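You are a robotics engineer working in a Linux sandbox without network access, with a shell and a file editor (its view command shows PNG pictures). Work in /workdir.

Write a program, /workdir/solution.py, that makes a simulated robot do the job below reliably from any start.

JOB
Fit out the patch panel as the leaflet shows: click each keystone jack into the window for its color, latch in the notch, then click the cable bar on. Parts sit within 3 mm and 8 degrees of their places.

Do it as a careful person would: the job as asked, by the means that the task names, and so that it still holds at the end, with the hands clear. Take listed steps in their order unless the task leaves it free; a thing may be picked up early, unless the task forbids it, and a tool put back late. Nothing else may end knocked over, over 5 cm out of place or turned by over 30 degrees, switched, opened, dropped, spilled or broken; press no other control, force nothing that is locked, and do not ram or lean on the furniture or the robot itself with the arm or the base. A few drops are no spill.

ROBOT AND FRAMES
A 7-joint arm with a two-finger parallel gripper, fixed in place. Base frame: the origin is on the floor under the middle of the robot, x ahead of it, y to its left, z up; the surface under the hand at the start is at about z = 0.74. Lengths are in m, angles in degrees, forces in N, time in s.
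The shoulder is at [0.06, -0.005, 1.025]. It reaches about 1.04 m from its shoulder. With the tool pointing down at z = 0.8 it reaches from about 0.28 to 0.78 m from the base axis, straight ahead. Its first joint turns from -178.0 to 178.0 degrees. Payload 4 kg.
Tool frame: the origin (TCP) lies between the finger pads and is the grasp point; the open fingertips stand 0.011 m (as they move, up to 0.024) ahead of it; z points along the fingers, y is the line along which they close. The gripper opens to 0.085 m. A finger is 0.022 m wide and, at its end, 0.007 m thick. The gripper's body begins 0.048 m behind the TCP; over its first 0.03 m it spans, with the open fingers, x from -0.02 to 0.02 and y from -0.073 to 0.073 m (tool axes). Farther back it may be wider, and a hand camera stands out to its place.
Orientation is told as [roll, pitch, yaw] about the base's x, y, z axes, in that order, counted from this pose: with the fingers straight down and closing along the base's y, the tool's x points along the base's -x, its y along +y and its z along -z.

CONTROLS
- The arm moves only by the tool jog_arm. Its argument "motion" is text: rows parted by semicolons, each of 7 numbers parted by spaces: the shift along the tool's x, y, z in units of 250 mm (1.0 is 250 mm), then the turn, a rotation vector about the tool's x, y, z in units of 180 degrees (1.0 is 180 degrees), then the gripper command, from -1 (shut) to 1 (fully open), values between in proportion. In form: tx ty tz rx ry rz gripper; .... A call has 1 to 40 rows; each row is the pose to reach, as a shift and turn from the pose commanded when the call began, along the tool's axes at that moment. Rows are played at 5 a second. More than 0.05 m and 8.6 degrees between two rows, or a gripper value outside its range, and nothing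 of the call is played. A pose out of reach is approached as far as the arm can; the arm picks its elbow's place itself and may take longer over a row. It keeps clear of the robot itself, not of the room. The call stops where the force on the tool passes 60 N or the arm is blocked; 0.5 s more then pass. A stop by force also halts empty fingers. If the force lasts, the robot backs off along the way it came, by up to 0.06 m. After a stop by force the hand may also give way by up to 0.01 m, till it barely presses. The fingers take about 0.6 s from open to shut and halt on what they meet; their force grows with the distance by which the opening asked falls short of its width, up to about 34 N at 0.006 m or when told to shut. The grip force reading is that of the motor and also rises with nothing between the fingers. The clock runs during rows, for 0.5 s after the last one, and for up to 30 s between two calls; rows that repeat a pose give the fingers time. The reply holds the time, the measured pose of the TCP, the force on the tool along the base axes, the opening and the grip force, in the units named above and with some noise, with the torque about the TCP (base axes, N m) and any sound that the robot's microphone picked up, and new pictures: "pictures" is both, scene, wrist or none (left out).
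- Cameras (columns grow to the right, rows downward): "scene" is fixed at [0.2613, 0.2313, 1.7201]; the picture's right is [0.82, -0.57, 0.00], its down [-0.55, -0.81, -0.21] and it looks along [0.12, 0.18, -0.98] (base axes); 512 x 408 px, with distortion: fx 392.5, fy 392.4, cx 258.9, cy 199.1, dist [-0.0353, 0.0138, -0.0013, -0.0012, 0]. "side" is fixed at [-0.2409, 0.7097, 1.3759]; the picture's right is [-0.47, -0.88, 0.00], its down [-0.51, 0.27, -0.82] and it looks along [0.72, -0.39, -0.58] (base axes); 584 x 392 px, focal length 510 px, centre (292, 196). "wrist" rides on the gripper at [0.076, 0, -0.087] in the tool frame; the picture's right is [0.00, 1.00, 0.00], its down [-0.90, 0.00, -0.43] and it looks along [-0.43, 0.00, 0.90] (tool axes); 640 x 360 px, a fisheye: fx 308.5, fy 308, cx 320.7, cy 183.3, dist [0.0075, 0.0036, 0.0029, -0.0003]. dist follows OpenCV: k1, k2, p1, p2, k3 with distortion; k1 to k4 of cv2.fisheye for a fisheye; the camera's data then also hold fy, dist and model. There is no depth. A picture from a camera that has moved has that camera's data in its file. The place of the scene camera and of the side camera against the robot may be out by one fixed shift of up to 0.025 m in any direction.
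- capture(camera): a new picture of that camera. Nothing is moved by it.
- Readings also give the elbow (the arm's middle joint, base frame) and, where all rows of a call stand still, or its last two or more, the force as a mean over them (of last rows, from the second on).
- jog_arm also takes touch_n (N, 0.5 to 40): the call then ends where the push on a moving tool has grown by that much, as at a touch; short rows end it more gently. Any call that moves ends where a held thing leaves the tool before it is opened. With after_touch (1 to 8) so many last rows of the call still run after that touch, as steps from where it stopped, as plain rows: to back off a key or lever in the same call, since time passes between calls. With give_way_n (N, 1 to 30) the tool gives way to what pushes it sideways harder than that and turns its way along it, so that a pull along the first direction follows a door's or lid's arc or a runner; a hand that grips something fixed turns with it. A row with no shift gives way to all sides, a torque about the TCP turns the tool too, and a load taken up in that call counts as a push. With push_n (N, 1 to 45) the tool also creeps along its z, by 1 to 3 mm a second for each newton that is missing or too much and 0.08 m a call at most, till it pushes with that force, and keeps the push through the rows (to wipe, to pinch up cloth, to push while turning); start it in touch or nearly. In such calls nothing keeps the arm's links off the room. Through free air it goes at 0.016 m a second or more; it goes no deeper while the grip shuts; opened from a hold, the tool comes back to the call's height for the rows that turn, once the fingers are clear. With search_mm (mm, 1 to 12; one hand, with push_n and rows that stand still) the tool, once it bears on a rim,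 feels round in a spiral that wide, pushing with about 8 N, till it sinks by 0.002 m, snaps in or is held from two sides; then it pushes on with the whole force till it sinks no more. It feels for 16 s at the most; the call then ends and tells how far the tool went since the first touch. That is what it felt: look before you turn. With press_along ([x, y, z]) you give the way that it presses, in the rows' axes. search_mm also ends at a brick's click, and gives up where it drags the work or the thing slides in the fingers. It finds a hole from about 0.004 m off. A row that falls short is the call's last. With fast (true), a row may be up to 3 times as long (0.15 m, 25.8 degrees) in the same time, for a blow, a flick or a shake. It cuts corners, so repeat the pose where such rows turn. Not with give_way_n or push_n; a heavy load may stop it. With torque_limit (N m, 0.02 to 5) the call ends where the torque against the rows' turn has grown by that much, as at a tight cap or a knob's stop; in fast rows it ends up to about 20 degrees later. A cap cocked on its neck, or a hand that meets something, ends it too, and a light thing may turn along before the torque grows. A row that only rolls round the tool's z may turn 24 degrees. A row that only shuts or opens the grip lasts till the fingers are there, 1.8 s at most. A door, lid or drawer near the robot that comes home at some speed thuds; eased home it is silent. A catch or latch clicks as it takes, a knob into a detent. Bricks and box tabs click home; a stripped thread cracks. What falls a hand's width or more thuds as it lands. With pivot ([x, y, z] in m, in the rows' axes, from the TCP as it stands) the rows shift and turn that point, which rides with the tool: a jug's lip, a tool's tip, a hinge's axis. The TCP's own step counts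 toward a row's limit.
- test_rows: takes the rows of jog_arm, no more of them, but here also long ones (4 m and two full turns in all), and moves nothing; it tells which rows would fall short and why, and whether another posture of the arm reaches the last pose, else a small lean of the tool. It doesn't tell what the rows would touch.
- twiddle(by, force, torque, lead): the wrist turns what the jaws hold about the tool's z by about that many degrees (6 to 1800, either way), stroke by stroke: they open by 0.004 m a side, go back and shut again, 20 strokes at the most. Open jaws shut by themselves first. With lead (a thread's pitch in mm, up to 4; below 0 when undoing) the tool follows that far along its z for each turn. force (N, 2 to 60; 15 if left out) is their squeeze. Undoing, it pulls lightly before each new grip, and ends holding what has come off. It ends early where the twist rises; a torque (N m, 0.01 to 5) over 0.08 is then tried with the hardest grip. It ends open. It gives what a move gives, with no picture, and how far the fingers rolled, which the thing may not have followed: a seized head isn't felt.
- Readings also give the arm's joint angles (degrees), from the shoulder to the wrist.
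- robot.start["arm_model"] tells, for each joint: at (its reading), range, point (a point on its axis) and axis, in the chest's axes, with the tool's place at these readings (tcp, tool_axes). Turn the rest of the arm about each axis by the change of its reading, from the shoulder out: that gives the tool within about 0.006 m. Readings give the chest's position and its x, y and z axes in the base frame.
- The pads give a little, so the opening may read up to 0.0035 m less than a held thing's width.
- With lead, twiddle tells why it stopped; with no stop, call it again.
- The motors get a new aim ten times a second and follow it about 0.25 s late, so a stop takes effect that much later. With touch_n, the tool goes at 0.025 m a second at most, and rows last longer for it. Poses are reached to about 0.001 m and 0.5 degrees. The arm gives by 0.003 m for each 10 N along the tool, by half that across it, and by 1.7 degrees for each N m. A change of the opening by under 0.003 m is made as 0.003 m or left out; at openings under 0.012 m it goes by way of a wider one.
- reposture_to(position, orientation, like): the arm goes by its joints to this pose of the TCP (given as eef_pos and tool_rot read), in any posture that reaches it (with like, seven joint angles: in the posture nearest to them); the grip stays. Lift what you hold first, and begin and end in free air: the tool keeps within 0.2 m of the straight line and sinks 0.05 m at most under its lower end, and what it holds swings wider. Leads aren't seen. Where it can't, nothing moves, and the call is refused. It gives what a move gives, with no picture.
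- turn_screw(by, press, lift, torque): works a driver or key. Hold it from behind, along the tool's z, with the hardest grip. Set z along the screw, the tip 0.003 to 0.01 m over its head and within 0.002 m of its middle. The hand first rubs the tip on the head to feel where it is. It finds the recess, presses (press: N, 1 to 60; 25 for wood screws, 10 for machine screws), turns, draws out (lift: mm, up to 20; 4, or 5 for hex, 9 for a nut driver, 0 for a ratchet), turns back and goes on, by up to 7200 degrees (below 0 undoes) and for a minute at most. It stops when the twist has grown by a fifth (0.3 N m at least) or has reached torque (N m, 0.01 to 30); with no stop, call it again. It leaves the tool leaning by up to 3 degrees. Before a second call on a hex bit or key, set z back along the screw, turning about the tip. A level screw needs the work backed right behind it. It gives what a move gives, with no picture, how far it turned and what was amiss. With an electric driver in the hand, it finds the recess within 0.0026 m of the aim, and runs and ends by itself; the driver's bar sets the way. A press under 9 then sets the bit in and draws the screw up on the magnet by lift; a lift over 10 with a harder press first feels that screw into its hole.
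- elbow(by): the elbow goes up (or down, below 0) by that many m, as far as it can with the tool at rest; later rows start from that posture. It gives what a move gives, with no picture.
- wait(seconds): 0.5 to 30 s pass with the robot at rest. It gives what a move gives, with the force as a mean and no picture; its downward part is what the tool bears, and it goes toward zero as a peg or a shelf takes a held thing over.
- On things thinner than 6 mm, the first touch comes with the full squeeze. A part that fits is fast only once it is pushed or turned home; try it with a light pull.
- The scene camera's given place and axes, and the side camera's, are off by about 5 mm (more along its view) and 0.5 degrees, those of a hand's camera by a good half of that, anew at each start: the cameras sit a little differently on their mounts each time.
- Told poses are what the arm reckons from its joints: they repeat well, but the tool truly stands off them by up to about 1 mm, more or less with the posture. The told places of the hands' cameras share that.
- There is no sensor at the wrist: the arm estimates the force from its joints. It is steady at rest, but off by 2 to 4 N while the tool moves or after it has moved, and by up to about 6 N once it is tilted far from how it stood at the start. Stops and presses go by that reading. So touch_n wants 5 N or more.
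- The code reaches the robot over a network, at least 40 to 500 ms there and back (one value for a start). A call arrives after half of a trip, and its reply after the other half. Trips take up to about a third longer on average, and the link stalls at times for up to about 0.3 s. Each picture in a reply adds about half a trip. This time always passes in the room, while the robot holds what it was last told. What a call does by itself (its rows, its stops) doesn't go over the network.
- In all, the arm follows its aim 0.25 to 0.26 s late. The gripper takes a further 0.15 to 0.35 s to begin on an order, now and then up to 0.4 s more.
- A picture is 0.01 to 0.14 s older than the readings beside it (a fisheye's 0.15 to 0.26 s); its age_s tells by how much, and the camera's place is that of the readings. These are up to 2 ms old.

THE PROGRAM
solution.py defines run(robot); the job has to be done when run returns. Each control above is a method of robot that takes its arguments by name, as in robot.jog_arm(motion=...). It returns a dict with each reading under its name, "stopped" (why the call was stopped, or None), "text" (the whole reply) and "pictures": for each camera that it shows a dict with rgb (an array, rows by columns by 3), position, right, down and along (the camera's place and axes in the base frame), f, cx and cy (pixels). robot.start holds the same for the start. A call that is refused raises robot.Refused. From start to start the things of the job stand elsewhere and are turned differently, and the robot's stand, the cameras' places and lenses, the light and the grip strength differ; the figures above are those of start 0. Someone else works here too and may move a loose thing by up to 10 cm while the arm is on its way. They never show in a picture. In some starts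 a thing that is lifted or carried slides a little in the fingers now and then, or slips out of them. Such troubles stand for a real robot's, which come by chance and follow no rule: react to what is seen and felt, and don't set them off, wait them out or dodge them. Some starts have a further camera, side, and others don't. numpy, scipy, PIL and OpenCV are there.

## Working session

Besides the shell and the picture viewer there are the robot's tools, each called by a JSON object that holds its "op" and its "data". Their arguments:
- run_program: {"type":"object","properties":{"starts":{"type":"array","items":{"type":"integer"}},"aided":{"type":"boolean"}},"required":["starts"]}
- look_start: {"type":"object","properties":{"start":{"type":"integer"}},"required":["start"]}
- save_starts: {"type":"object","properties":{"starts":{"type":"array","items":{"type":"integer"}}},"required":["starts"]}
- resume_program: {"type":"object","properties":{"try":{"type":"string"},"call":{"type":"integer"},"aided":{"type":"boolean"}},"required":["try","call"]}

Start 0 reads:
clock: 0.0
eef_pos: [0.3938, 0.1894, 0.9973]
tool_rot: [0.0, 0.0, 0.0]
ft_force: [0.0, 0.0, 0.0]
torque: [0.0, 0.0, 0.0]
gripper_width: 0.0851
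grip_force: 0.0
joint angles: [-1.0, 17.4, -39.4, 99.7, 11.9, 67.1, 138.2]
elbow: [0.1819, -0.0089, 1.4281]
chest position: [0.0001, 0.0001, 1.0247]
chest axes: [[1.0, 0.0, 0.0], [0.0, 1.0, 0.0], [0.0, 0.0, 1.0]]
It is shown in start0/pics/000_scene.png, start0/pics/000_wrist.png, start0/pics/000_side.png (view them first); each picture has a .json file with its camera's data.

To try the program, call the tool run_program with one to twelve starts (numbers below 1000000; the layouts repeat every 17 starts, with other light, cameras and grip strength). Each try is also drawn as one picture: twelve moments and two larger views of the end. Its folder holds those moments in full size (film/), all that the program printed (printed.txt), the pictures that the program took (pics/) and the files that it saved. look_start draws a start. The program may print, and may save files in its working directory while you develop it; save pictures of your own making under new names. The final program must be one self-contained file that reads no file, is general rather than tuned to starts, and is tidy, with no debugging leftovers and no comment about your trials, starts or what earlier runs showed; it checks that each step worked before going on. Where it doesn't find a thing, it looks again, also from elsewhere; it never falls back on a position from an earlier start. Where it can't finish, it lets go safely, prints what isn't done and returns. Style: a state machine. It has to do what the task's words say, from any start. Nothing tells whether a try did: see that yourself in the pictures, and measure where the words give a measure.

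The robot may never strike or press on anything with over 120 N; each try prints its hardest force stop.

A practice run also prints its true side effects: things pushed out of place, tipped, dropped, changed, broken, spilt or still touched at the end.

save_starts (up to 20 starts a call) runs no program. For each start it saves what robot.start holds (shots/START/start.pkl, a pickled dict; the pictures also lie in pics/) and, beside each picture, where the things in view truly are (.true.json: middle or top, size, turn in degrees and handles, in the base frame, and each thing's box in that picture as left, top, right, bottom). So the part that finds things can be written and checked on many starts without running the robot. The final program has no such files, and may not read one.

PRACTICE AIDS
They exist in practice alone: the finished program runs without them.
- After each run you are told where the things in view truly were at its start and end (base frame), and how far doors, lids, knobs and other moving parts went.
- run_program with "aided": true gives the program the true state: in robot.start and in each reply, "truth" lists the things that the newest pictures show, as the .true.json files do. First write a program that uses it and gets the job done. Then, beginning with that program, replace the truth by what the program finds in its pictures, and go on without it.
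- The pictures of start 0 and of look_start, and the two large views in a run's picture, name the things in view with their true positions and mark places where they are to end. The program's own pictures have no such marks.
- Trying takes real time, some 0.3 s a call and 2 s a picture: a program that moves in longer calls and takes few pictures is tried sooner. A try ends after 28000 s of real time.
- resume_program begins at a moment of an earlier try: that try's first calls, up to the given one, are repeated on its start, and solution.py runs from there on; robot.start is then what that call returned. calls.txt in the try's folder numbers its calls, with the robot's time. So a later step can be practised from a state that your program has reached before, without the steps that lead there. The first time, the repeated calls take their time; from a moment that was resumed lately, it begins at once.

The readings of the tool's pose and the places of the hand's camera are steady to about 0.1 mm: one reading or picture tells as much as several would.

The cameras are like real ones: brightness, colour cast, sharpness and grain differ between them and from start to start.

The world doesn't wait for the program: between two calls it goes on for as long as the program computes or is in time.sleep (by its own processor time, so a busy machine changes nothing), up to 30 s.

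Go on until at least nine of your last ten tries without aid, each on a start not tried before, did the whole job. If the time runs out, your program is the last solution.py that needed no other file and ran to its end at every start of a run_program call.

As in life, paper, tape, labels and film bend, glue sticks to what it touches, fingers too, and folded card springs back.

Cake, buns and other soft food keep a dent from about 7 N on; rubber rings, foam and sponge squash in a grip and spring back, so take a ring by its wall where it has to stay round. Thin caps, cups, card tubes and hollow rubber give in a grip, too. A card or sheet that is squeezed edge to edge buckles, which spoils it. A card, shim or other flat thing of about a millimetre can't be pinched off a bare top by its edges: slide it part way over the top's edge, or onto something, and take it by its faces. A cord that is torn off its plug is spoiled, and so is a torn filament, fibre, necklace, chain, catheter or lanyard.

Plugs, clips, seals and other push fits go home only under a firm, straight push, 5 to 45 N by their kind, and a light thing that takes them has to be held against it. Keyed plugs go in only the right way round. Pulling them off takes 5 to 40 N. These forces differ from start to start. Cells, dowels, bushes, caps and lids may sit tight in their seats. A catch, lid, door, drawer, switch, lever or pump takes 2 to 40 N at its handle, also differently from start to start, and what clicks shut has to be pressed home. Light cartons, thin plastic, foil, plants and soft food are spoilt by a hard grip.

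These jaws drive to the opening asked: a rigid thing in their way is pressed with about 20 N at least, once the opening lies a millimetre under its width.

```bash
cd /workdir; ls -laR . | head -50; cat start0/pics/*.json; nproc; python3 -V; pip list 2>/dev/null
```

```text
.:
total 16
drwxr-xr-x  4 agent agent 4096 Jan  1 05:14 .
drwxr-xr-x 22 root  root  4096 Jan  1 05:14 ..
drwxr-xr-x  2 agent agent 4096 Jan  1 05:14 pics
drwxr-xr-x  3 agent agent 4096 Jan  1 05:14 start0

./pics:
total 8
drwxr-xr-x 2 agent agent 4096 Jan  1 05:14 .
drwxr-xr-x 4 agent agent 4096 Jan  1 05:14 ..

./start0:
total 12
drwxr-xr-x 3 agent agent 4096 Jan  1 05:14 .
drwxr-xr-x 4 agent agent 4096 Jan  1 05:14 ..
drwxr-xr-x 2 agent agent 4096 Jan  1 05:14 pics

./start0/pics:
total 1056
drwxr-xr-x 2 agent agent   4096 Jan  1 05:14 .
drwxr-xr-x 3 agent agent   4096 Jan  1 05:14 ..
-rw-r--r-- 1 agent agent    276 Jan  1  1970 000_scene.json
-rw-r--r-- 1 agent agent 338964 Jan  1  1970 000_scene.png
-rw-r--r-- 1 agent agent    200 Jan  1  1970 000_side.json
-rw-r--r-- 1 agent agent 372559 Jan  1  1970 000_side.png
-rw-r--r-- 1 agent agent    272 Jan  1  1970 000_wrist.json
-rw-r--r-- 1 agent agent 346692 Jan  1  1970 000_wrist.png
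{"position": [0.2613, 0.2313, 1.7201], "right": [0.8244, -0.566, 0.0], "down": [-0.5529, -0.8054, -0.2135], "along": [0.1208, 0.176, -0.9769], "f": 392.5, "cx": 258.9, "cy": 199.1, "fy": 392.4, "dist": [-0.0353, 0.0138, -0.0013, -0.0012, 0], "model": "radial", "age_s": 0.018}{"position": [-0.2409, 0.7097, 1.3759], "right": [-0.4728, -0.8812, 0.0], "down": [-0.5099, 0.2736, -0.8155], "along": [0.7186, -0.3856, -0.5787], "f": 510.5, "cx": 292.0, "cy": 196.0, "age_s": 0.033}{"position": [0.3183, 0.188, 1.0841], "right": [-0.0004, 1.0, -0.0005], "down": [0.9029, 0.0006, 0.4299], "along": [0.4299, -0.0002, -0.9029], "f": 308.5, "cx": 320.7, "cy": 183.3, "fy": 308.0, "dist": [0.0075, 0.0036, 0.0029, -0.0003], "model": "fisheye", "age_s": 0.223}2
Python 3.13.15
```

View /workdir/start0/pics/000_scene.png

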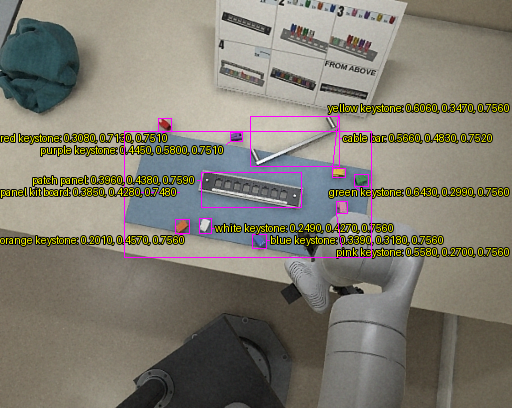

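View /workdir/start0/pics/000_wrist.png

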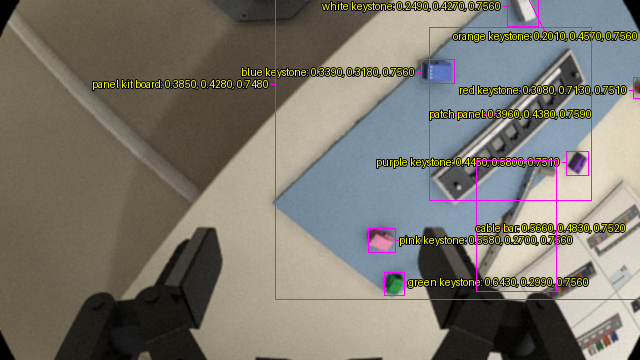

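View /workdir/start0/pics/000_side.png

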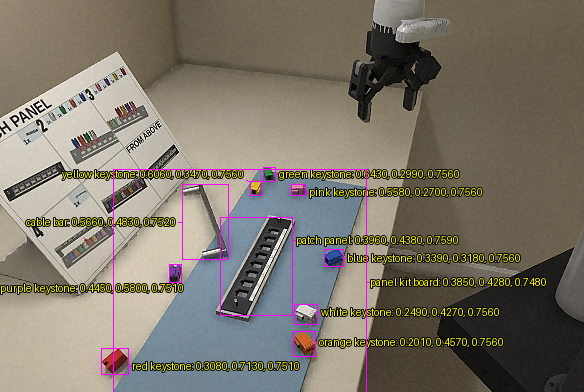

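{"op": "save_starts", "data": {"starts": [0,1,2,3,4,5,6,7,8,9,10,11,12,13,14,15,16]}}

```text
shots/0: start.pkl, pics/000_scene.true.json, pics/000_wrist.true.json, pics/000_side.true.json
shots/1: start.pkl, pics/000_scene.true.json, pics/000_wrist.true.json, pics/000_side.true.json
shots/2: start.pkl, pics/000_scene.true.json, pics/000_wrist.true.json, pics/000_side.true.json
shots/3: start.pkl, pics/000_scene.true.json, pics/000_wrist.true.json, pics/000_side.true.json
shots/4: start.pkl, pics/000_scene.true.json, pics/000_wrist.true.json, pics/000_side.true.json
shots/5: start.pkl, pics/000_scene.true.json, pics/000_wrist.true.json, pics/000_side.true.json
shots/6: start.pkl, pics/000_scene.true.json, pics/000_wrist.true.json, pics/000_side.true.json
shots/7: start.pkl, pics/000_scene.true.json, pics/000_wrist.true.json, pics/000_side.true.json
shots/8: start.pkl, pics/000_scene.true.json, pics/000_wrist.true.json, pics/000_side.true.json
shots/9: start.pkl, pics/000_scene.true.json, pics/000_wrist.true.json, pics/000_side.true.json
shots/10: start.pkl, pics/000_scene.true.json, pics/000_wrist.true.json, pics/000_side.true.json
shots/11: start.pkl, pics/000_scene.true.json, pics/000_wrist.true.json, pics/000_side.true.json
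shots/12: start.pkl, pics/000_scene.true.json, pics/000_wrist.true.json, pics/000_side.true.json
shots/13: start.pkl, pics/000_scene.true.json, pics/000_wrist.true.json, pics/000_side.true.json
shots/14: start.pkl, pics/000_scene.true.json, pics/000_wrist.true.json, pics/000_side.true.json
shots/15: start.pkl, pics/000_scene.true.json, pics/000_wrist.true.json, pics/000_side.true.json
shots/16: start.pkl, pics/000_scene.true.json, pics/000_wrist.true.json, pics/000_side.true.json
```

```bash
cd /workdir; python3 -c "
import numpy, scipy, cv2, PIL
print(numpy.__version__, scipy.__version__, cv2.__version__, PIL.__version__)
try:
    import matplotlib; print('mpl')
except Exception as e: print(e)
try:
    import skimage; print('sk')
except Exception as e: print(e)
"; free -g; ls -R shots | head -40
```

```text
2.3.5 1.16.1 4.12.0 12.3.0
No module named 'matplotlib'
No module named 'skimage'
               total        used        free      shared  buff/cache   available
Mem:               3           0           3           0           0           3
Swap:              0           0           0
shots:
0
1
10
11
12
13
14
15
16
2
3
4
5
6
7
8
9

shots/0:
pics
start.pkl

shots/0/pics:
000_scene.json
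000_scene.png
000_scene.true.json
000_side.json
000_side.png
000_side.true.json
000_wrist.json
000_wrist.png
000_wrist.true.json

shots/1:
pics
start.pkl

shots/1/pics:
000_scene.json
```

```bash
cd /workdir; cat shots/0/pics/000_scene.true.json; echo; python3 -c "
import pickle
s=pickle.load(open('shots/0/start.pkl','rb'))
for k,v in s.items():
    if k=='pictures':
        for c,p in v.items(): print(c,{a:(b.shape if hasattr(b,'shape') and b.ndim==3 else b) for a,b in p.items()})
    else: print(k,':',v)
"
python3 -c "
import cv2,numpy as np
ims=[cv2.imread(f'shots/{i}/pics/000_scene.png') for i in range(17)]
print([i.shape for i in ims])
for k in range(3):
    sub=[cv2.resize(i,(512,408)) for i in ims[k*6:k*6+6]]
    while len(sub)<6: sub.append(np.zeros_like(sub[0]))
    cv2.imwrite(f'/tmp/m{k}.png',np.vstack([np.hstack(sub[:3]),np.hstack(sub[3:])]))
"
```

```text
{"time_s": 0.0, "things": [{"name": "blue keystone", "centre": [0.339, 0.318, 0.756], "size": [0.017, 0.021, 0.029], "yaw": 96.0, "tilt": 90, "foot_top_z": [0.748, 0.765], "box": [252, 234, 266, 248]}, {"name": "orange keystone", "centre": [0.201, 0.457, 0.756], "size": [0.017, 0.021, 0.029], "yaw": 12.0, "tilt": 90, "foot_top_z": [0.748, 0.765], "box": [175, 219, 189, 233]}, {"name": "green keystone", "centre": [0.643, 0.299, 0.756], "size": [0.017, 0.021, 0.029], "yaw": 167.0, "tilt": 90, "foot_top_z": [0.748, 0.765], "box": [354, 174, 368, 186]}, {"name": "white keystone", "centre": [0.249, 0.427, 0.756], "size": [0.017, 0.021, 0.029], "yaw": 34.0, "tilt": 90, "foot_top_z": [0.748, 0.765], "box": [199, 218, 211, 233]}, {"name": "red keystone", "centre": [0.308, 0.713, 0.751], "size": [0.017, 0.021, 0.029], "yaw": 16.0, "tilt": 105, "foot_top_z": [0.737, 0.765], "box": [158, 118, 171, 131]}, {"name": "yellow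 keystone", "centre": [0.606, 0.347, 0.756], "size": [0.017, 0.021, 0.029], "yaw": 144.0, "tilt": 90, "foot_top_z": [0.748, 0.765], "box": [332, 168, 345, 177]}, {"name": "purple keystone", "centre": [0.445, 0.58, 0.751], "size": [0.017, 0.021, 0.029], "yaw": 65.0, "tilt": 90, "foot_top_z": [0.74, 0.761], "box": [230, 132, 242, 141]}, {"name": "pink keystone", "centre": [0.558, 0.27, 0.756], "size": [0.017, 0.021, 0.029], "yaw": 65.0, "tilt": 90, "foot_top_z": [0.748, 0.765], "box": [336, 201, 347, 213]}, {"name": "cable bar", "centre": [0.566, 0.483, 0.752], "size": [0.24, 0.015, 0.044], "yaw": -9.0, "tilt": 88, "foot_top_z": [0.739, 0.764], "box": [250, 116, 339, 166]}, {"name": "panel kit board", "centre": [0.385, 0.428, 0.748], "size": [0.6, 0.25, 0.017], "yaw": -45.0, "tilt": 0, "foot_top_z": [0.74, 0.757], "box": [124, 131, 371, 257]}, {"name": "patch panel", "centre": [0.396, 0.438, 0.759], "size": [0.25, 0.044, 0.023], "yaw": -45.0, "tilt": 0, "foot_top_z": [0.748, 0.771], "box": [201, 172, 301, 207]}]}
stopped : None
text : clock: 0.0
eef_pos: [0.3938, 0.1894, 0.9973]
tool_rot: [0.0, 0.0, 0.0]
ft_force: [0.0, 0.0, 0.0]
torque: [0.0, 0.0, 0.0]
gripper_width: 0.0851
grip_force: 0.0
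joint angles: [-1.0, 17.4, -39.4, 99.7, 11.9, 67.1, 138.2]
elbow: [0.1819, -0.0089, 1.4281]
chest position: [0.0001, 0.0001, 1.0247]
chest axes: [[1.0, 0.0, 0.0], [0.0, 1.0, 0.0], [0.0, 0.0, 1.0]]
clock : 0.0
eef_pos : [0.3938, 0.1894, 0.9973]
tool_rot : [0.0, 0.0, 0.0]
ft_force : [0.0, 0.0, 0.0]
torque : [0.0, 0.0, 0.0]
gripper_width : 0.0851
grip_force : 0.0
joint angles : [-1.0, 17.4, -39.4, 99.7, 11.9, 67.1, 138.2]
elbow : [0.1819, -0.0089, 1.4281]
chest position : [0.0001, 0.0001, 1.0247]
chest axes : [[1.0, 0.0, 0.0], [0.0, 1.0, 0.0], [0.0, 0.0, 1.0]]
scene {'position': array([0.2613, 0.2313, 1.7201]), 'right': array([ 0.8244, -0.566 ,  0.    ]), 'down': array([-0.5529, -0.8054, -0.2135]), 'along': array([ 0.1208,  0.176 , -0.9769]), 'f': 392.5, 'cx': 258.9, 'cy': 199.1, 'fy': 392.4, 'dist': array([-0.0353,  0.0138, -0.0013, -0.0012,  0.    ]), 'model': 'radial', 'age_s': 0.018, 'rgb': (408, 512, 3)}
wrist {'position': array([0.3183, 0.188 , 1.0841]), 'right': array([-4.e-04,  1.e+00, -5.e-04]), 'down': array([9.029e-01, 6.000e-04, 4.299e-01]), 'along': array([ 4.299e-01, -2.000e-04, -9.029e-01]), 'f': 308.5, 'cx': 320.7, 'cy': 183.3, 'fy': 308.0, 'dist': array([ 0.0075,  0.0036,  0.0029, -0.0003]), 'model': 'fisheye', 'age_s': 0.223, 'rgb': (360, 640, 3)}
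side {'position': array([-0.2409,  0.7097,  1.3759]), 'right': array([-0.4728, -0.8812,  0.    ]), 'down': array([-0.5099,  0.2736, -0.8155]), 'along': array([ 0.7186, -0.3856, -0.5787]), 'f': 510.5, 'cx': 292.0, 'cy': 196.0, 'age_s': 0.033, 'rgb': (392, 584, 3)}
arm_model : {'at': [-1.0, 17.39, -39.42, 99.7, 11.89, 67.12, 138.18], 'range': [[-175.0, 175.0], [-126.0, 126.0], [-175.0, 175.0], [2.0, 145.0], [-175.0, 175.0], [-117.0, 117.0], [-175.0, 175.0]], 'point': [[0.06, 0.0, -0.1284], [0.0599, -0.0054, 0.0], [0.1227, -0.0128, 0.2008], [0.1818, -0.009, 0.4027], [0.3212, 0.124, 0.323], [0.3938, 0.1892, 0.2818], [0.3938, 0.1894, 0.1144]], 'axis': [[0.0, 0.0, 1.0], [0.0175, 0.9998, 0.0], [-0.2988, 0.0052, -0.9543], [-0.5925, 0.7829, 0.1898], [-0.6871, -0.6141, 0.3884], [-0.6664, 0.7456, 0.0], [-0.0003, -0.0003, 1.0]], 'slides': [False, False, False, False, False, False, False], 'tcp': [0.3938, 0.1894, -0.0277], 'tool_axes': [[-1.0, 0.0006, -0.0003], [0.0006, 1.0, 0.0003], [0.0003, 0.0003, -1.0]]}
[(408, 512, 3), (408, 512, 3), (408, 512, 3), (408, 512, 3), (408, 512, 3), (408, 512, 3), (408, 512, 3), (408, 512, 3), (408, 512, 3), (408, 512, 3), (408, 512, 3), (408, 512, 3), (408, 512, 3), (408, 512, 3), (408, 512, 3), (408, 512, 3), (408, 512, 3)]
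```

View /tmp/m0.png

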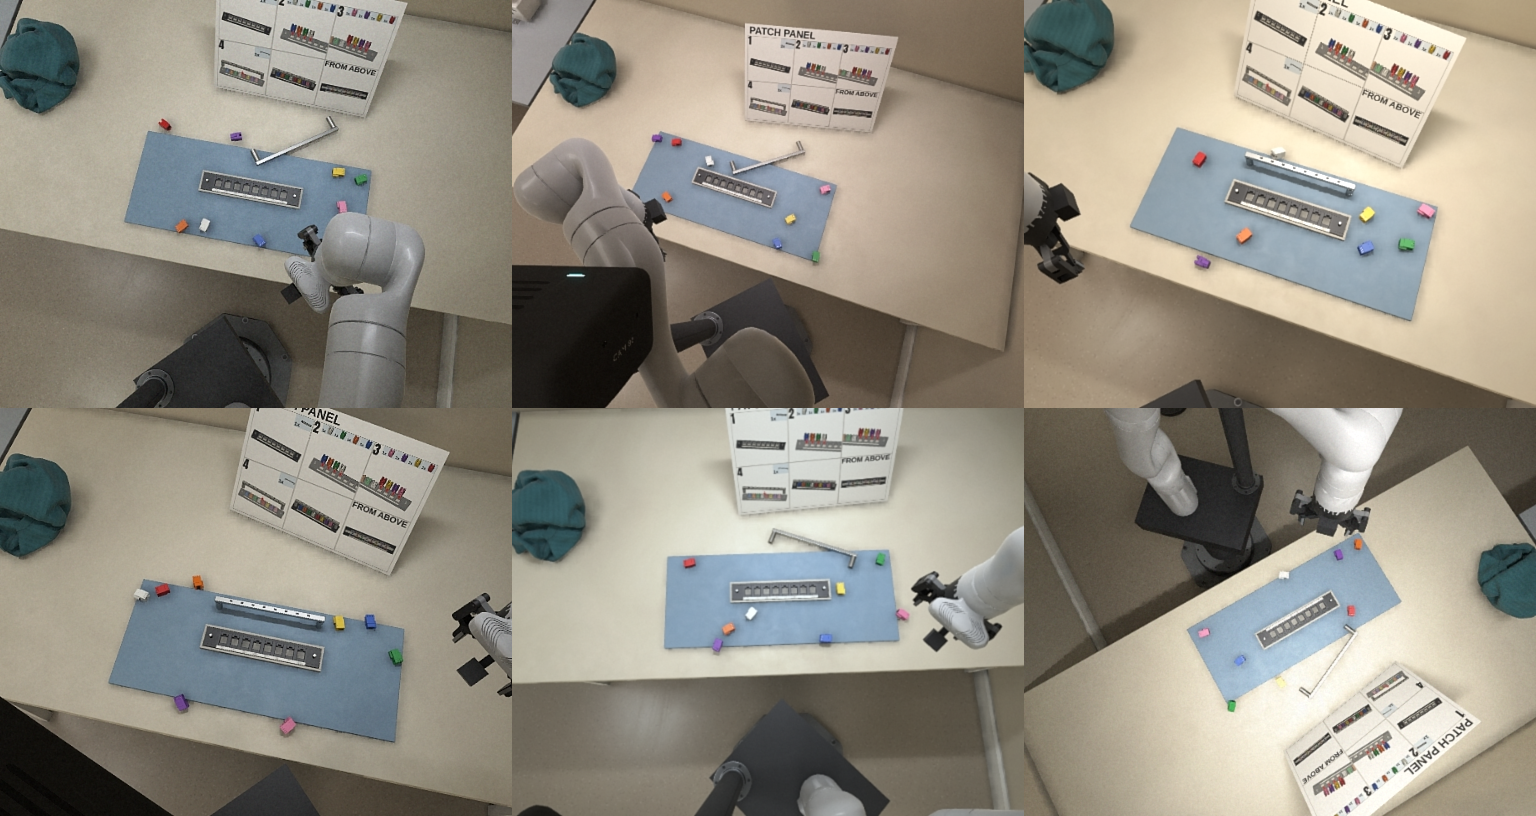

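View /tmp/m1.png

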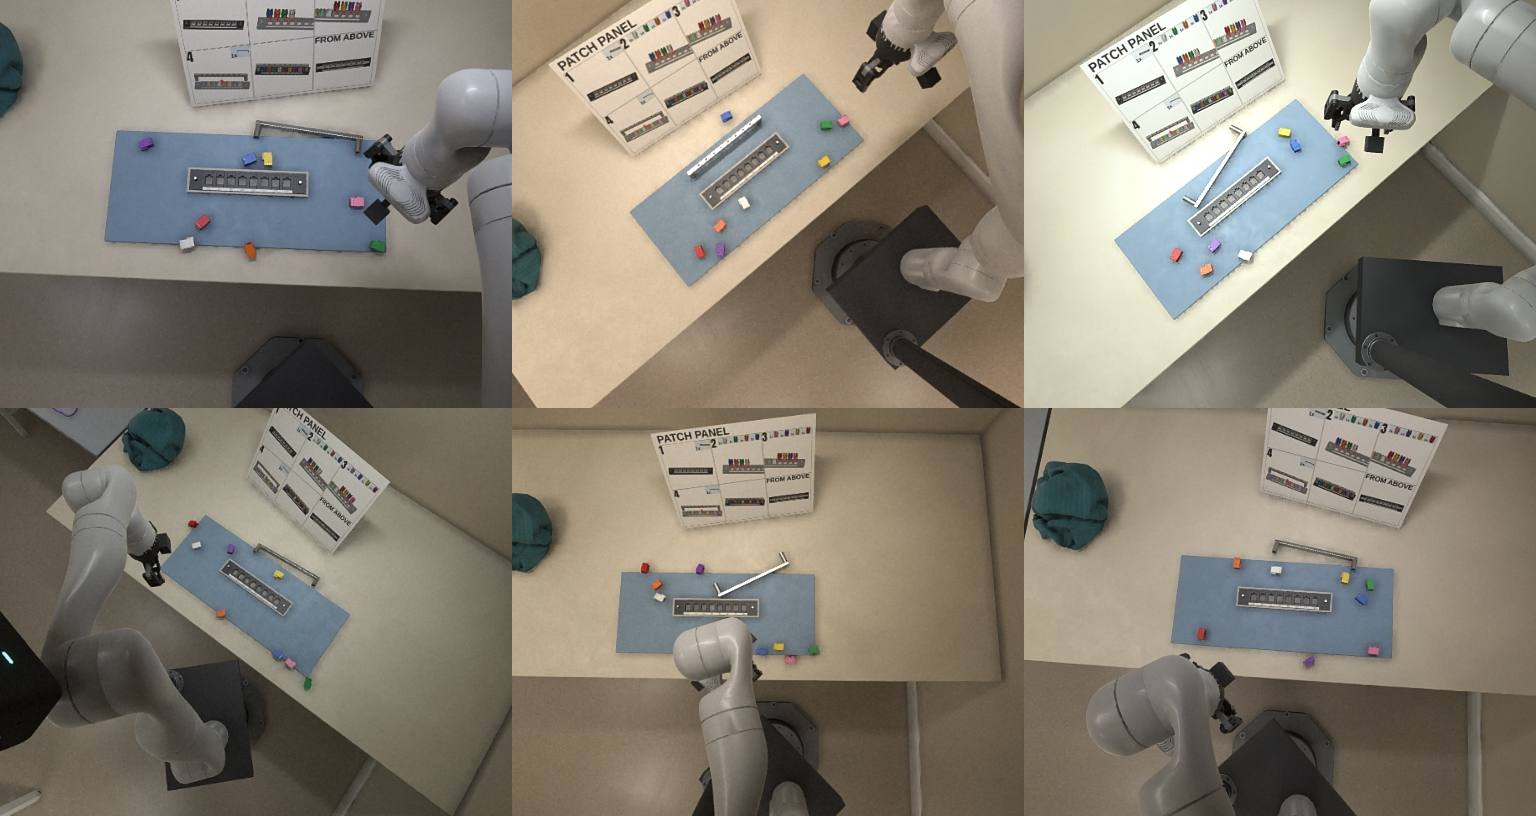

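View /tmp/m2.png

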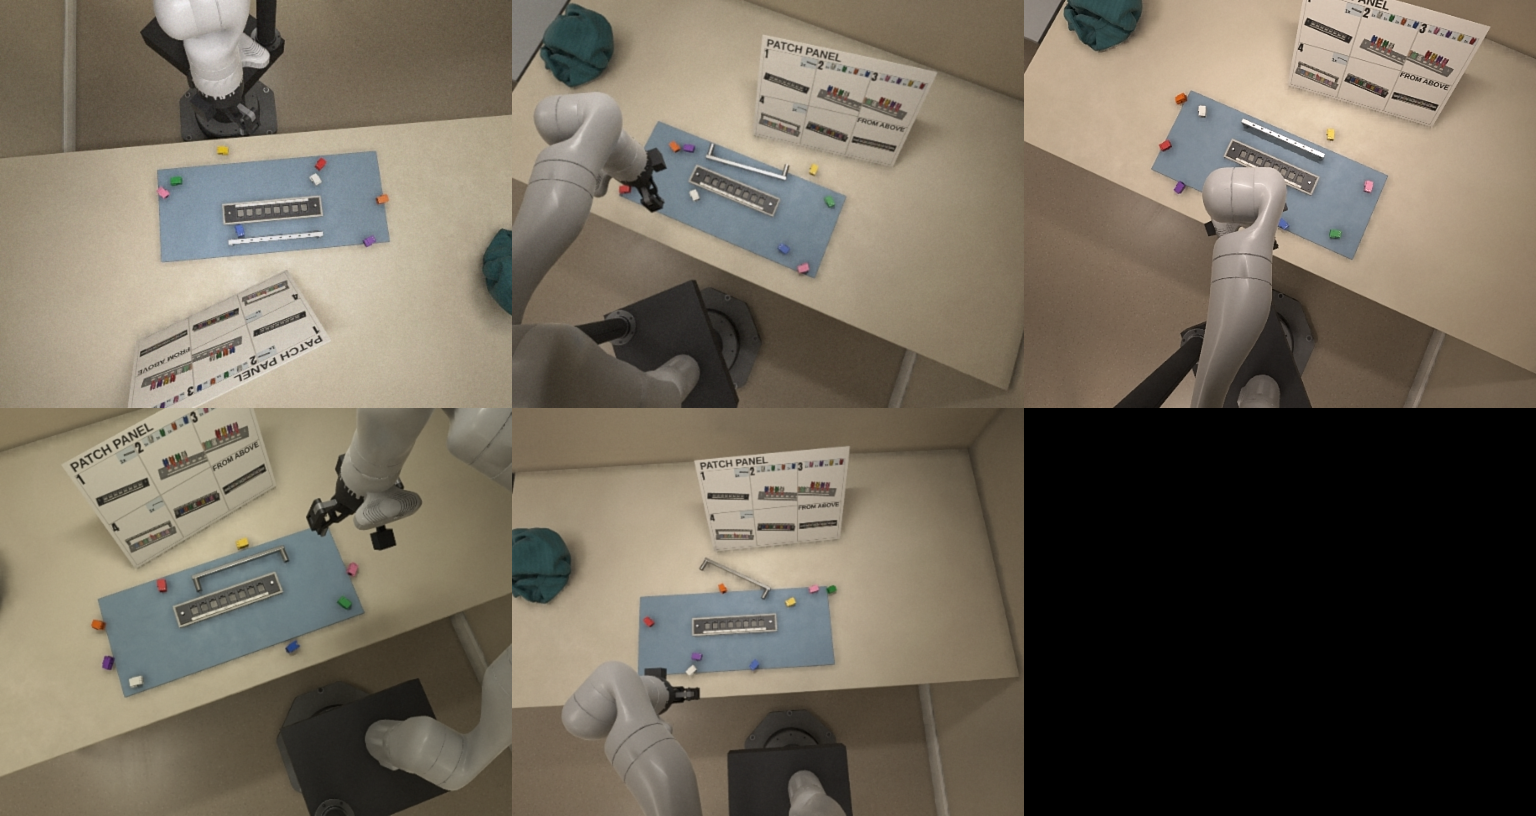

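```bash
cd /workdir; python3 -c "
import json,pickle,numpy as np
for i in range(17):
    s=pickle.load(open(f'shots/{i}/start.pkl','rb'))
    T={}
    for c in ['scene','side','wrist']:
        for t in json.load(open(f'shots/{i}/pics/000_{c}.true.json'))['things']: T[t['name']]=t
    p=T['patch panel'];b=T['cable bar']
    print(i,'eef',s['eef_pos'],s['tool_rot'],'panel',p['centre'],p['yaw'],'board',T['panel kit board']['centre'],T['panel kit board']['yaw'],'bar',b['centre'],b['yaw'],b['tilt'],b['foot_top_z'])
    print('   ',' '.join(f\"{n[:3]}:{t['tilt']},{round(1000*(t['foot_top_z'][0]-p['foot_top_z'][0]))},{round(1000*(t['foot_top_z'][1]-t['foot_top_z'][0]))},r{np.hypot(*t['centre'][:2]):.2f}\" for n,t in T.items() if 'keystone' in n))
"
```

```text
0 eef [0.3938, 0.1894, 0.9973] [0.0, 0.0, 0.0] panel [0.396, 0.438, 0.759] -45.0 board [0.385, 0.428, 0.748] -45.0 bar [0.566, 0.483, 0.752] -9.0 88 [0.739, 0.764]
    blu:90,0,17,r0.46 ora:90,0,17,r0.50 gre:90,0,17,r0.71 whi:90,0,17,r0.49 red:105,-11,28,r0.78 yel:90,0,17,r0.70 pur:90,-8,21,r0.73 pin:90,0,17,r0.62
1 eef [-0.0253, 0.3755, 1.0727] [0.0, 0.0, 0.0] panel [0.184, 0.509, 0.759] -45.0 board [0.173, 0.499, 0.748] -45.0 bar [0.32, 0.552, 0.753] -7.0 87 [0.739, 0.766]
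    blu:90,0,17,r0.37 ora:90,0,17,r0.57 gre:90,0,17,r0.37 whi:90,0,17,r0.64 red:90,0,17,r0.73 yel:90,0,17,r0.45 pur:90,0,17,r0.77 pin:90,0,17,r0.57
2 eef [0.1104, 0.449, 1.0281] [0.0, 0.0, 0.0] panel [0.467, 0.438, 0.759] -45.0 board [0.456, 0.428, 0.748] -45.0 bar [0.521, 0.493, 0.77] -45.0 0 [0.748, 0.792]
    blu:90,0,17,r0.64 ora:90,0,17,r0.56 gre:90,0,17,r0.70 whi:69,-10,31,r0.76 red:90,0,17,r0.72 yel:90,0,17,r0.70 pur:90,-8,21,r0.49 pin:90,0,17,r0.78Traceback (most recent call last):
  File "<string>", line 8, in <module>
    p=T['patch panel'];b=T['cable bar']
      ~^^^^^^^^^^^^^^^
KeyError: 'patch panel'
```

```bash
cd /workdir; python3 -c "
import json,pickle,numpy as np
for i in range(17):
    s=pickle.load(open(f'shots/{i}/start.pkl','rb'))
    T={}
    for c in ['scene','side','wrist']:
        for t in json.load(open(f'shots/{i}/pics/000_{c}.true.json'))['things']: T[t['name']]=t
    p=T.get('patch panel',{});b=T.get('cable bar',{});bo=T.get('panel kit board',{})
    print(i,'eef',s['eef_pos'],s['tool_rot'],'panel',p.get('centre'),p.get('yaw'),'board',bo.get('centre'),bo.get('yaw'),'bar',b.get('centre'),b.get('yaw'),b.get('tilt'),b.get('foot_top_z'), s['chest position'], list(s['pictures']))
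    print('   ',' '.join(f\"{n[:3]}:{t['tilt']},{round(1000*(t['foot_top_z'][0]-.748))},{round(1000*(t['foot_top_z'][1]-t['foot_top_z'][0]))},r{np.hypot(*t['centre'][:2]):.2f}\" for n,t in T.items() if 'keystone' in n), [n for n in T if 'keystone' not in n])
"; cat shots/3/pics/000_scene.true.json
```

```text
0 eef [0.3938, 0.1894, 0.9973] [0.0, 0.0, 0.0] panel [0.396, 0.438, 0.759] -45.0 board [0.385, 0.428, 0.748] -45.0 bar [0.566, 0.483, 0.752] -9.0 88 [0.739, 0.764] [0.0001, 0.0001, 1.0247] ['scene', 'wrist', 'side']
    blu:90,0,17,r0.46 ora:90,0,17,r0.50 gre:90,0,17,r0.71 whi:90,0,17,r0.49 red:105,-11,28,r0.78 yel:90,0,17,r0.70 pur:90,-8,21,r0.73 pin:90,0,17,r0.62 ['cable bar', 'panel kit board', 'patch panel']
1 eef [-0.0253, 0.3755, 1.0727] [0.0, 0.0, 0.0] panel [0.184, 0.509, 0.759] -45.0 board [0.173, 0.499, 0.748] -45.0 bar [0.32, 0.552, 0.753] -7.0 87 [0.739, 0.766] [-0.0, -0.0001, 1.0248] ['scene', 'wrist', 'side']
    blu:90,0,17,r0.37 ora:90,0,17,r0.57 gre:90,0,17,r0.37 whi:90,0,17,r0.64 red:90,0,17,r0.73 yel:90,0,17,r0.45 pur:90,0,17,r0.77 pin:90,0,17,r0.57 ['cable bar', 'panel kit board', 'patch panel']
2 eef [0.1104, 0.449, 1.0281] [0.0, 0.0, 0.0] panel [0.467, 0.438, 0.759] -45.0 board [0.456, 0.428, 0.748] -45.0 bar [0.521, 0.493, 0.77] -45.0 0 [0.748, 0.792] [-0.0001, 0.0002, 1.0247] ['scene', 'wrist', 'side']
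    blu:90,0,17,r0.64 ora:90,0,17,r0.56 gre:90,0,17,r0.70 whi:69,-10,31,r0.76 red:90,0,17,r0.72 yel:90,0,17,r0.70 pur:90,-8,21,r0.49 pin:90,0,17,r0.78 ['cable bar', 'panel kit board', 'patch panel']
3 eef [0.432, 0.1574, 1.0869] [0.0, 0.0, 0.0] panel None None board None None bar [0.309, 0.493, 0.77] -45.0 0 [0.748, 0.792] [0.0001, 0.0, 1.0246] ['scene', 'wrist', 'side']
    blu:90,0,17,r0.60 ora:104,-8,25,r0.69 gre:90,0,17,r0.55 whi:90,0,17,r0.69 red:90,0,17,r0.69 yel:90,0,17,r0.58 pur:70,-10,31,r0.43 pin:100,-8,27,r0.34 ['cable bar']
4 eef [0.4483, 0.1042, 1.0491] [0.2, -0.1, 0.0] panel [0.361, 0.403, 0.759] -45.0 board [0.35, 0.392, 0.748] -45.0 bar [0.508, 0.422, 0.753] 114.0 96 [0.739, 0.768] [-0.0001, -0.0001, 1.0249] ['scene', 'wrist', 'side']
    blu:90,0,17,r0.42 ora:90,0,17,r0.47 gre:90,0,17,r0.66 whi:90,0,17,r0.49 red:90,0,17,r0.68 yel:90,0,17,r0.56 pur:90,0,17,r0.45 pin:101,-8,25,r0.54 ['cable bar', 'patch panel', 'panel kit board']
5 eef [0.1522, 0.435, 1.081] [0.0, 0.0, 0.0] panel [0.325, 0.438, 0.759] -45.0 board [0.315, 0.428, 0.748] -45.0 bar [0.42, 0.557, 0.752] 159.0 97 [0.739, 0.766] [-0.0, 0.0, 1.0247] ['scene', 'wrist', 'side']
    blu:90,0,17,r0.57 ora:90,0,17,r0.56 gre:100,-8,28,r0.69 whi:90,0,17,r0.42 red:90,0,17,r0.64 yel:90,-8,17,r0.67 pur:90,0,17,r0.52 pin:90,0,17,r0.47 ['cable bar', 'patch panel', 'panel kit board']
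6 eef [0.4072, 0.3205, 1.035] [0.1, 0.0, -0.1] panel [0.29, 0.544, 0.759] -45.0 board [0.279, 0.534, 0.748] -45.0 bar [0.457, 0.531, 0.755] 128.0 105 [0.739, 0.772] [0.0, -0.0001, 1.0247] ['scene', 'wrist', 'side']
    blu:90,0,17,r0.67 ora:112,-8,29,r0.47 gre:90,0,17,r0.47 whi:90,0,17,r0.54 red:90,0,17,r0.57 yel:90,0,17,r0.66 pur:90,0,17,r0.78 pin:90,0,17,r0.56 ['cable bar', 'patch panel', 'panel kit board']
7 eef [0.4616, -0.1214, 1.0276] [0.0, 0.0, 0.0] panel [0.54, 0.18, 0.759] -90.0 board [0.525, 0.18, 0.748] -90.0 bar [0.617, 0.18, 0.77] -90.0 0 [0.748, 0.792] [0.0, 0.0001, 1.0247] ['scene', 'wrist', 'side']
    blu:90,-8,17,r0.70 ora:90,0,17,r0.57 gre:90,0,17,r0.50 whi:90,0,17,r0.53 red:90,0,17,r0.60 yel:90,0,17,r0.42 pur:90,0,17,r0.55 pin:90,0,17,r0.49 ['cable bar', 'patch panel', 'panel kit board']
8 eef [0.3622, 0.2836, 1.0476] [0.1, 0.0, 0.0] panel [0.29, 0.544, 0.759] -45.0 board [0.279, 0.534, 0.748] -45.0 bar [0.368, 0.604, 0.755] -25.0 90 [0.746, 0.763] [0.0, 0.0, 1.0249] ['scene', 'wrist', 'side']
    blu:90,0,17,r0.59 ora:90,0,17,r0.60 gre:90,0,17,r0.49 whi:90,0,17,r0.52 red:90,0,17,r0.68 yel:90,0,17,r0.64 pur:90,0,17,r0.60 pin:111,-8,28,r0.54 ['cable bar', 'patch panel', 'panel kit board']
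9 eef [0.0112, 0.4597, 1.0051] [0.0, 0.0, 0.0] panel [0.255, 0.438, 0.759] -45.0 board [0.244, 0.428, 0.748] -45.0 bar [0.366, 0.5, 0.755] 140.0 117 [0.739, 0.772] [-0.0001, -0.0001, 1.0249] ['scene', 'wrist', 'side']
    blu:90,0,17,r0.36 ora:90,0,17,r0.39 gre:70,-9,25,r0.38 whi:90,0,17,r0.62 red:63,-9,29,r0.70 yel:90,0,17,r0.57 pur:90,0,17,r0.61 pin:90,0,17,r0.37 ['cable bar', 'patch panel', 'panel kit board']
10 eef [0.2559, 0.3823, 1.0103] [0.0, 0.0, 0.0] panel [0.29, 0.544, 0.759] -45.0 board [0.279, 0.534, 0.748] -45.0 bar [0.438, 0.544, 0.754] -18.0 88 [0.744, 0.764] [0.0, -0.0, 1.0246] ['scene', 'wrist', 'side']
    blu:90,0,17,r0.46 ora:90,0,17,r0.75 gre:90,0,17,r0.48 whi:90,0,17,r0.71 red:106,-8,25,r0.82 yel:90,0,17,r0.48 pur:109,-8,28,r0.75 pin:82,-9,27,r0.44 ['cable bar', 'patch panel', 'panel kit board']
11 eef [0.1505, 0.3448, 1.0892] [0.0, 0.1, -0.1] panel [0.396, 0.438, 0.759] -45.0 board [0.385, 0.428, 0.748] -45.0 bar [0.544, 0.478, 0.754] 126.0 113 [0.739, 0.77] [0.0001, -0.0001, 1.0248] ['scene', 'wrist', 'side']
    blu:90,0,17,r0.63 ora:90,0,17,r0.70 gre:90,0,17,r0.68 whi:90,0,17,r0.67 red:90,0,17,r0.54 yel:90,0,17,r0.67 pur:90,-8,21,r0.43 pin:90,0,17,r0.51 ['cable bar', 'panel kit board', 'patch panel']
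12 eef [0.2909, 0.3559, 1.0933] [0.0, 0.0, 0.0] panel [0.325, 0.509, 0.759] -45.0 board [0.315, 0.499, 0.748] -45.0 bar [0.38, 0.564, 0.77] -45.0 0 [0.748, 0.792] [0.0, -0.0, 1.0249] ['scene', 'wrist', 'side']
    blu:90,0,17,r0.64 ora:90,0,17,r0.72 gre:90,0,17,r0.50 whi:90,0,17,r0.58 red:90,0,17,r0.55 yel:90,-8,17,r0.41 pur:90,0,17,r0.79 pin:90,0,17,r0.54 ['cable bar', 'patch panel', 'panel kit board']
13 eef [0.2035, 0.4124, 1.0142] [0.1, 0.0, 0.0] panel [0.361, 0.403, 0.759] -45.0 board [0.35, 0.392, 0.748] -45.0 bar [0.427, 0.467, 0.757] -39.0 98 [0.747, 0.768] [0.0001, -0.0001, 1.0248] ['scene', 'wrist', 'side']
    blu:90,0,17,r0.47 ora:90,0,17,r0.64 gre:90,0,17,r0.65 whi:90,0,17,r0.50 red:90,0,17,r0.53 yel:90,-8,17,r0.70 pur:90,0,17,r0.64 pin:90,0,17,r0.47 ['cable bar', 'patch panel', 'panel kit board']
14 eef [0.2239, 0.4018, 1.0035] [0.0, 0.0, 0.0] panel [0.29, 0.544, 0.759] -45.0 board [0.279, 0.534, 0.748] -45.0 bar [0.344, 0.599, 0.77] -45.0 0 [0.748, 0.792] [0.0002, 0.0001, 1.0249] ['scene', 'wrist', 'side']
    blu:90,0,17,r0.47 ora:73,-10,30,r0.82 gre:90,0,17,r0.50 whi:90,0,17,r0.78 red:90,0,17,r0.70 yel:90,-8,17,r0.74 pur:106,-8,25,r0.58 pin:90,0,17,r0.65 ['cable bar', 'patch panel', 'panel kit board']
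15 eef [0.4599, 0.0042, 1.0893] [0.0, 0.0, 0.0] panel [0.49, 0.23, 0.759] -90.0 board [0.475, 0.23, 0.748] -90.0 bar [0.553, 0.176, 0.757] 90.0 98 [0.747, 0.768] [-0.0001, 0.0, 1.0249] ['scene', 'wrist', 'side']
    blu:105,-11,28,r0.35 ora:74,-10,29,r0.76 gre:90,0,17,r0.39 whi:90,0,17,r0.62 red:90,0,17,r0.69 yel:90,-8,17,r0.64 pur:77,-10,29,r0.70 pin:100,-9,27,r0.47 ['cable bar', 'patch panel', 'panel kit board']
16 eef [0.3397, 0.3038, 1.0046] [0.0, 0.0, 0.1] panel [0.54, 0.18, 0.759] -90.0 board [0.525, 0.18, 0.748] -90.0 bar [0.691, 0.174, 0.753] 60.0 97 [0.739, 0.767] [0.0, 0.0, 1.0248] ['scene', 'wrist', 'side']
    blu:90,0,17,r0.43 ora:110,-8,28,r0.69 gre:65,-9,27,r0.65 whi:90,0,17,r0.51 red:90,0,17,r0.72 yel:90,0,17,r0.60 pur:90,0,17,r0.54 pin:90,0,17,r0.64 ['cable bar', 'panel kit board', 'patch panel']
{"time_s": 0.0, "things": [{"name": "blue keystone", "centre": [0.487, 0.356, 0.756], "size": [0.017, 0.021, 0.029], "yaw": 41.0, "tilt": 90, "foot_top_z": [0.748, 0.765], "box": [364, 207, 376, 222]}, {"name": "orange keystone", "centre": [0.22, 0.649, 0.752], "size": [0.017, 0.021, 0.029], "yaw": 55.0, "tilt": 104, "foot_top_z": [0.74, 0.765], "box": [192, 167, 204, 182]}, {"name": "green keystone", "centre": [0.481, 0.264, 0.756], "size": [0.017, 0.021, 0.029], "yaw": 75.0, "tilt": 90, "foot_top_z": [0.748, 0.765], "box": [388, 241, 403, 257]}, {"name": "white keystone", "centre": [0.096, 0.688, 0.756], "size": [0.017, 0.021, 0.029], "yaw": 125.0, "tilt": 90, "foot_top_z": [0.748, 0.765], "box": [133, 181, 150, 194]}, {"name": "red keystone", "centre": [0.143, 0.675, 0.756], "size": [0.017, 0.021, 0.029], "yaw": -7.0, "tilt": 90, "foot_top_z": [0.748, 0.765], "box": [155, 175, 170, 189]}, {"name": "yellow keystone", "centre": [0.426, 0.393, 0.756], "size": [0.017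, 0.021, 0.029], "yaw": 63.0, "tilt": 90, "foot_top_z": [0.748, 0.765], "box": [333, 207, 345, 222]}, {"name": "purple keystone", "centre": [0.053, 0.43, 0.753], "size": [0.017, 0.021, 0.029], "yaw": -135.0, "tilt": 70, "foot_top_z": [0.738, 0.769], "box": [173, 286, 189, 303]}, {"name": "pink keystone", "centre": [0.206, 0.274, 0.753], "size": [0.017, 0.021, 0.029], "yaw": -116.0, "tilt": 100, "foot_top_z": [0.74, 0.767], "box": [280, 308, 296, 326]}, {"name": "cable bar", "centre": [0.309, 0.493, 0.77], "size": [0.24, 0.015, 0.044], "yaw": -45.0, "tilt": 0, "foot_top_z": [0.748, 0.792], "box": [215, 187, 326, 221]}]}
```

{"op": "look_start", "data": {"start": 2}}

```text
clock: 0.0
eef_pos: [0.1104, 0.449, 1.0281]
tool_rot: [0.0, 0.0, 0.0]
ft_force: [0.0, 0.0, 0.0]
torque: [0.0, 0.0, 0.0]
gripper_width: 0.0852
grip_force: 0.0
joint angles: [81.8, 20.7, -2.3, 84.3, 0.9, 75.0, 95.8]
elbow: [0.086, 0.146, 1.4189]
chest position: [-0.0001, 0.0002, 1.0247]
chest axes: [[1.0, 0.0, 0.0], [0.0, 1.0, 0.0], [0.0, 0.0, 1.0]]
pictures: runs/002_start2/pics/000_scene.png, runs/002_start2/pics/000_wrist.png, runs/002_start2/pics/000_side.png
```

View /workdir/runs/002_start2/pics/000_side.png

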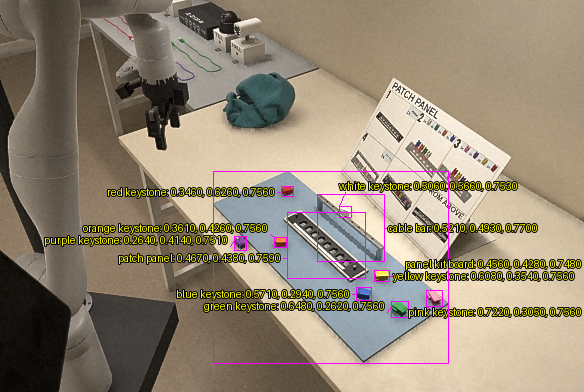

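```bash
cd /workdir; python3 -c "
import cv2,numpy as np
ims=[cv2.imread(f'shots/{i}/pics/000_wrist.png') for i in range(17)]
cv2.imwrite('/tmp/w0.png',np.vstack([np.hstack(ims[k*3:k*3+3]) for k in range(3)]))
ims=[cv2.imread(f'shots/{i}/pics/000_side.png') for i in range(17)]
cv2.imwrite('/tmp/s0.png',np.vstack([np.hstack(ims[k*3:k*3+3]) for k in range(3)]))
"
```

```text
(no output)
```

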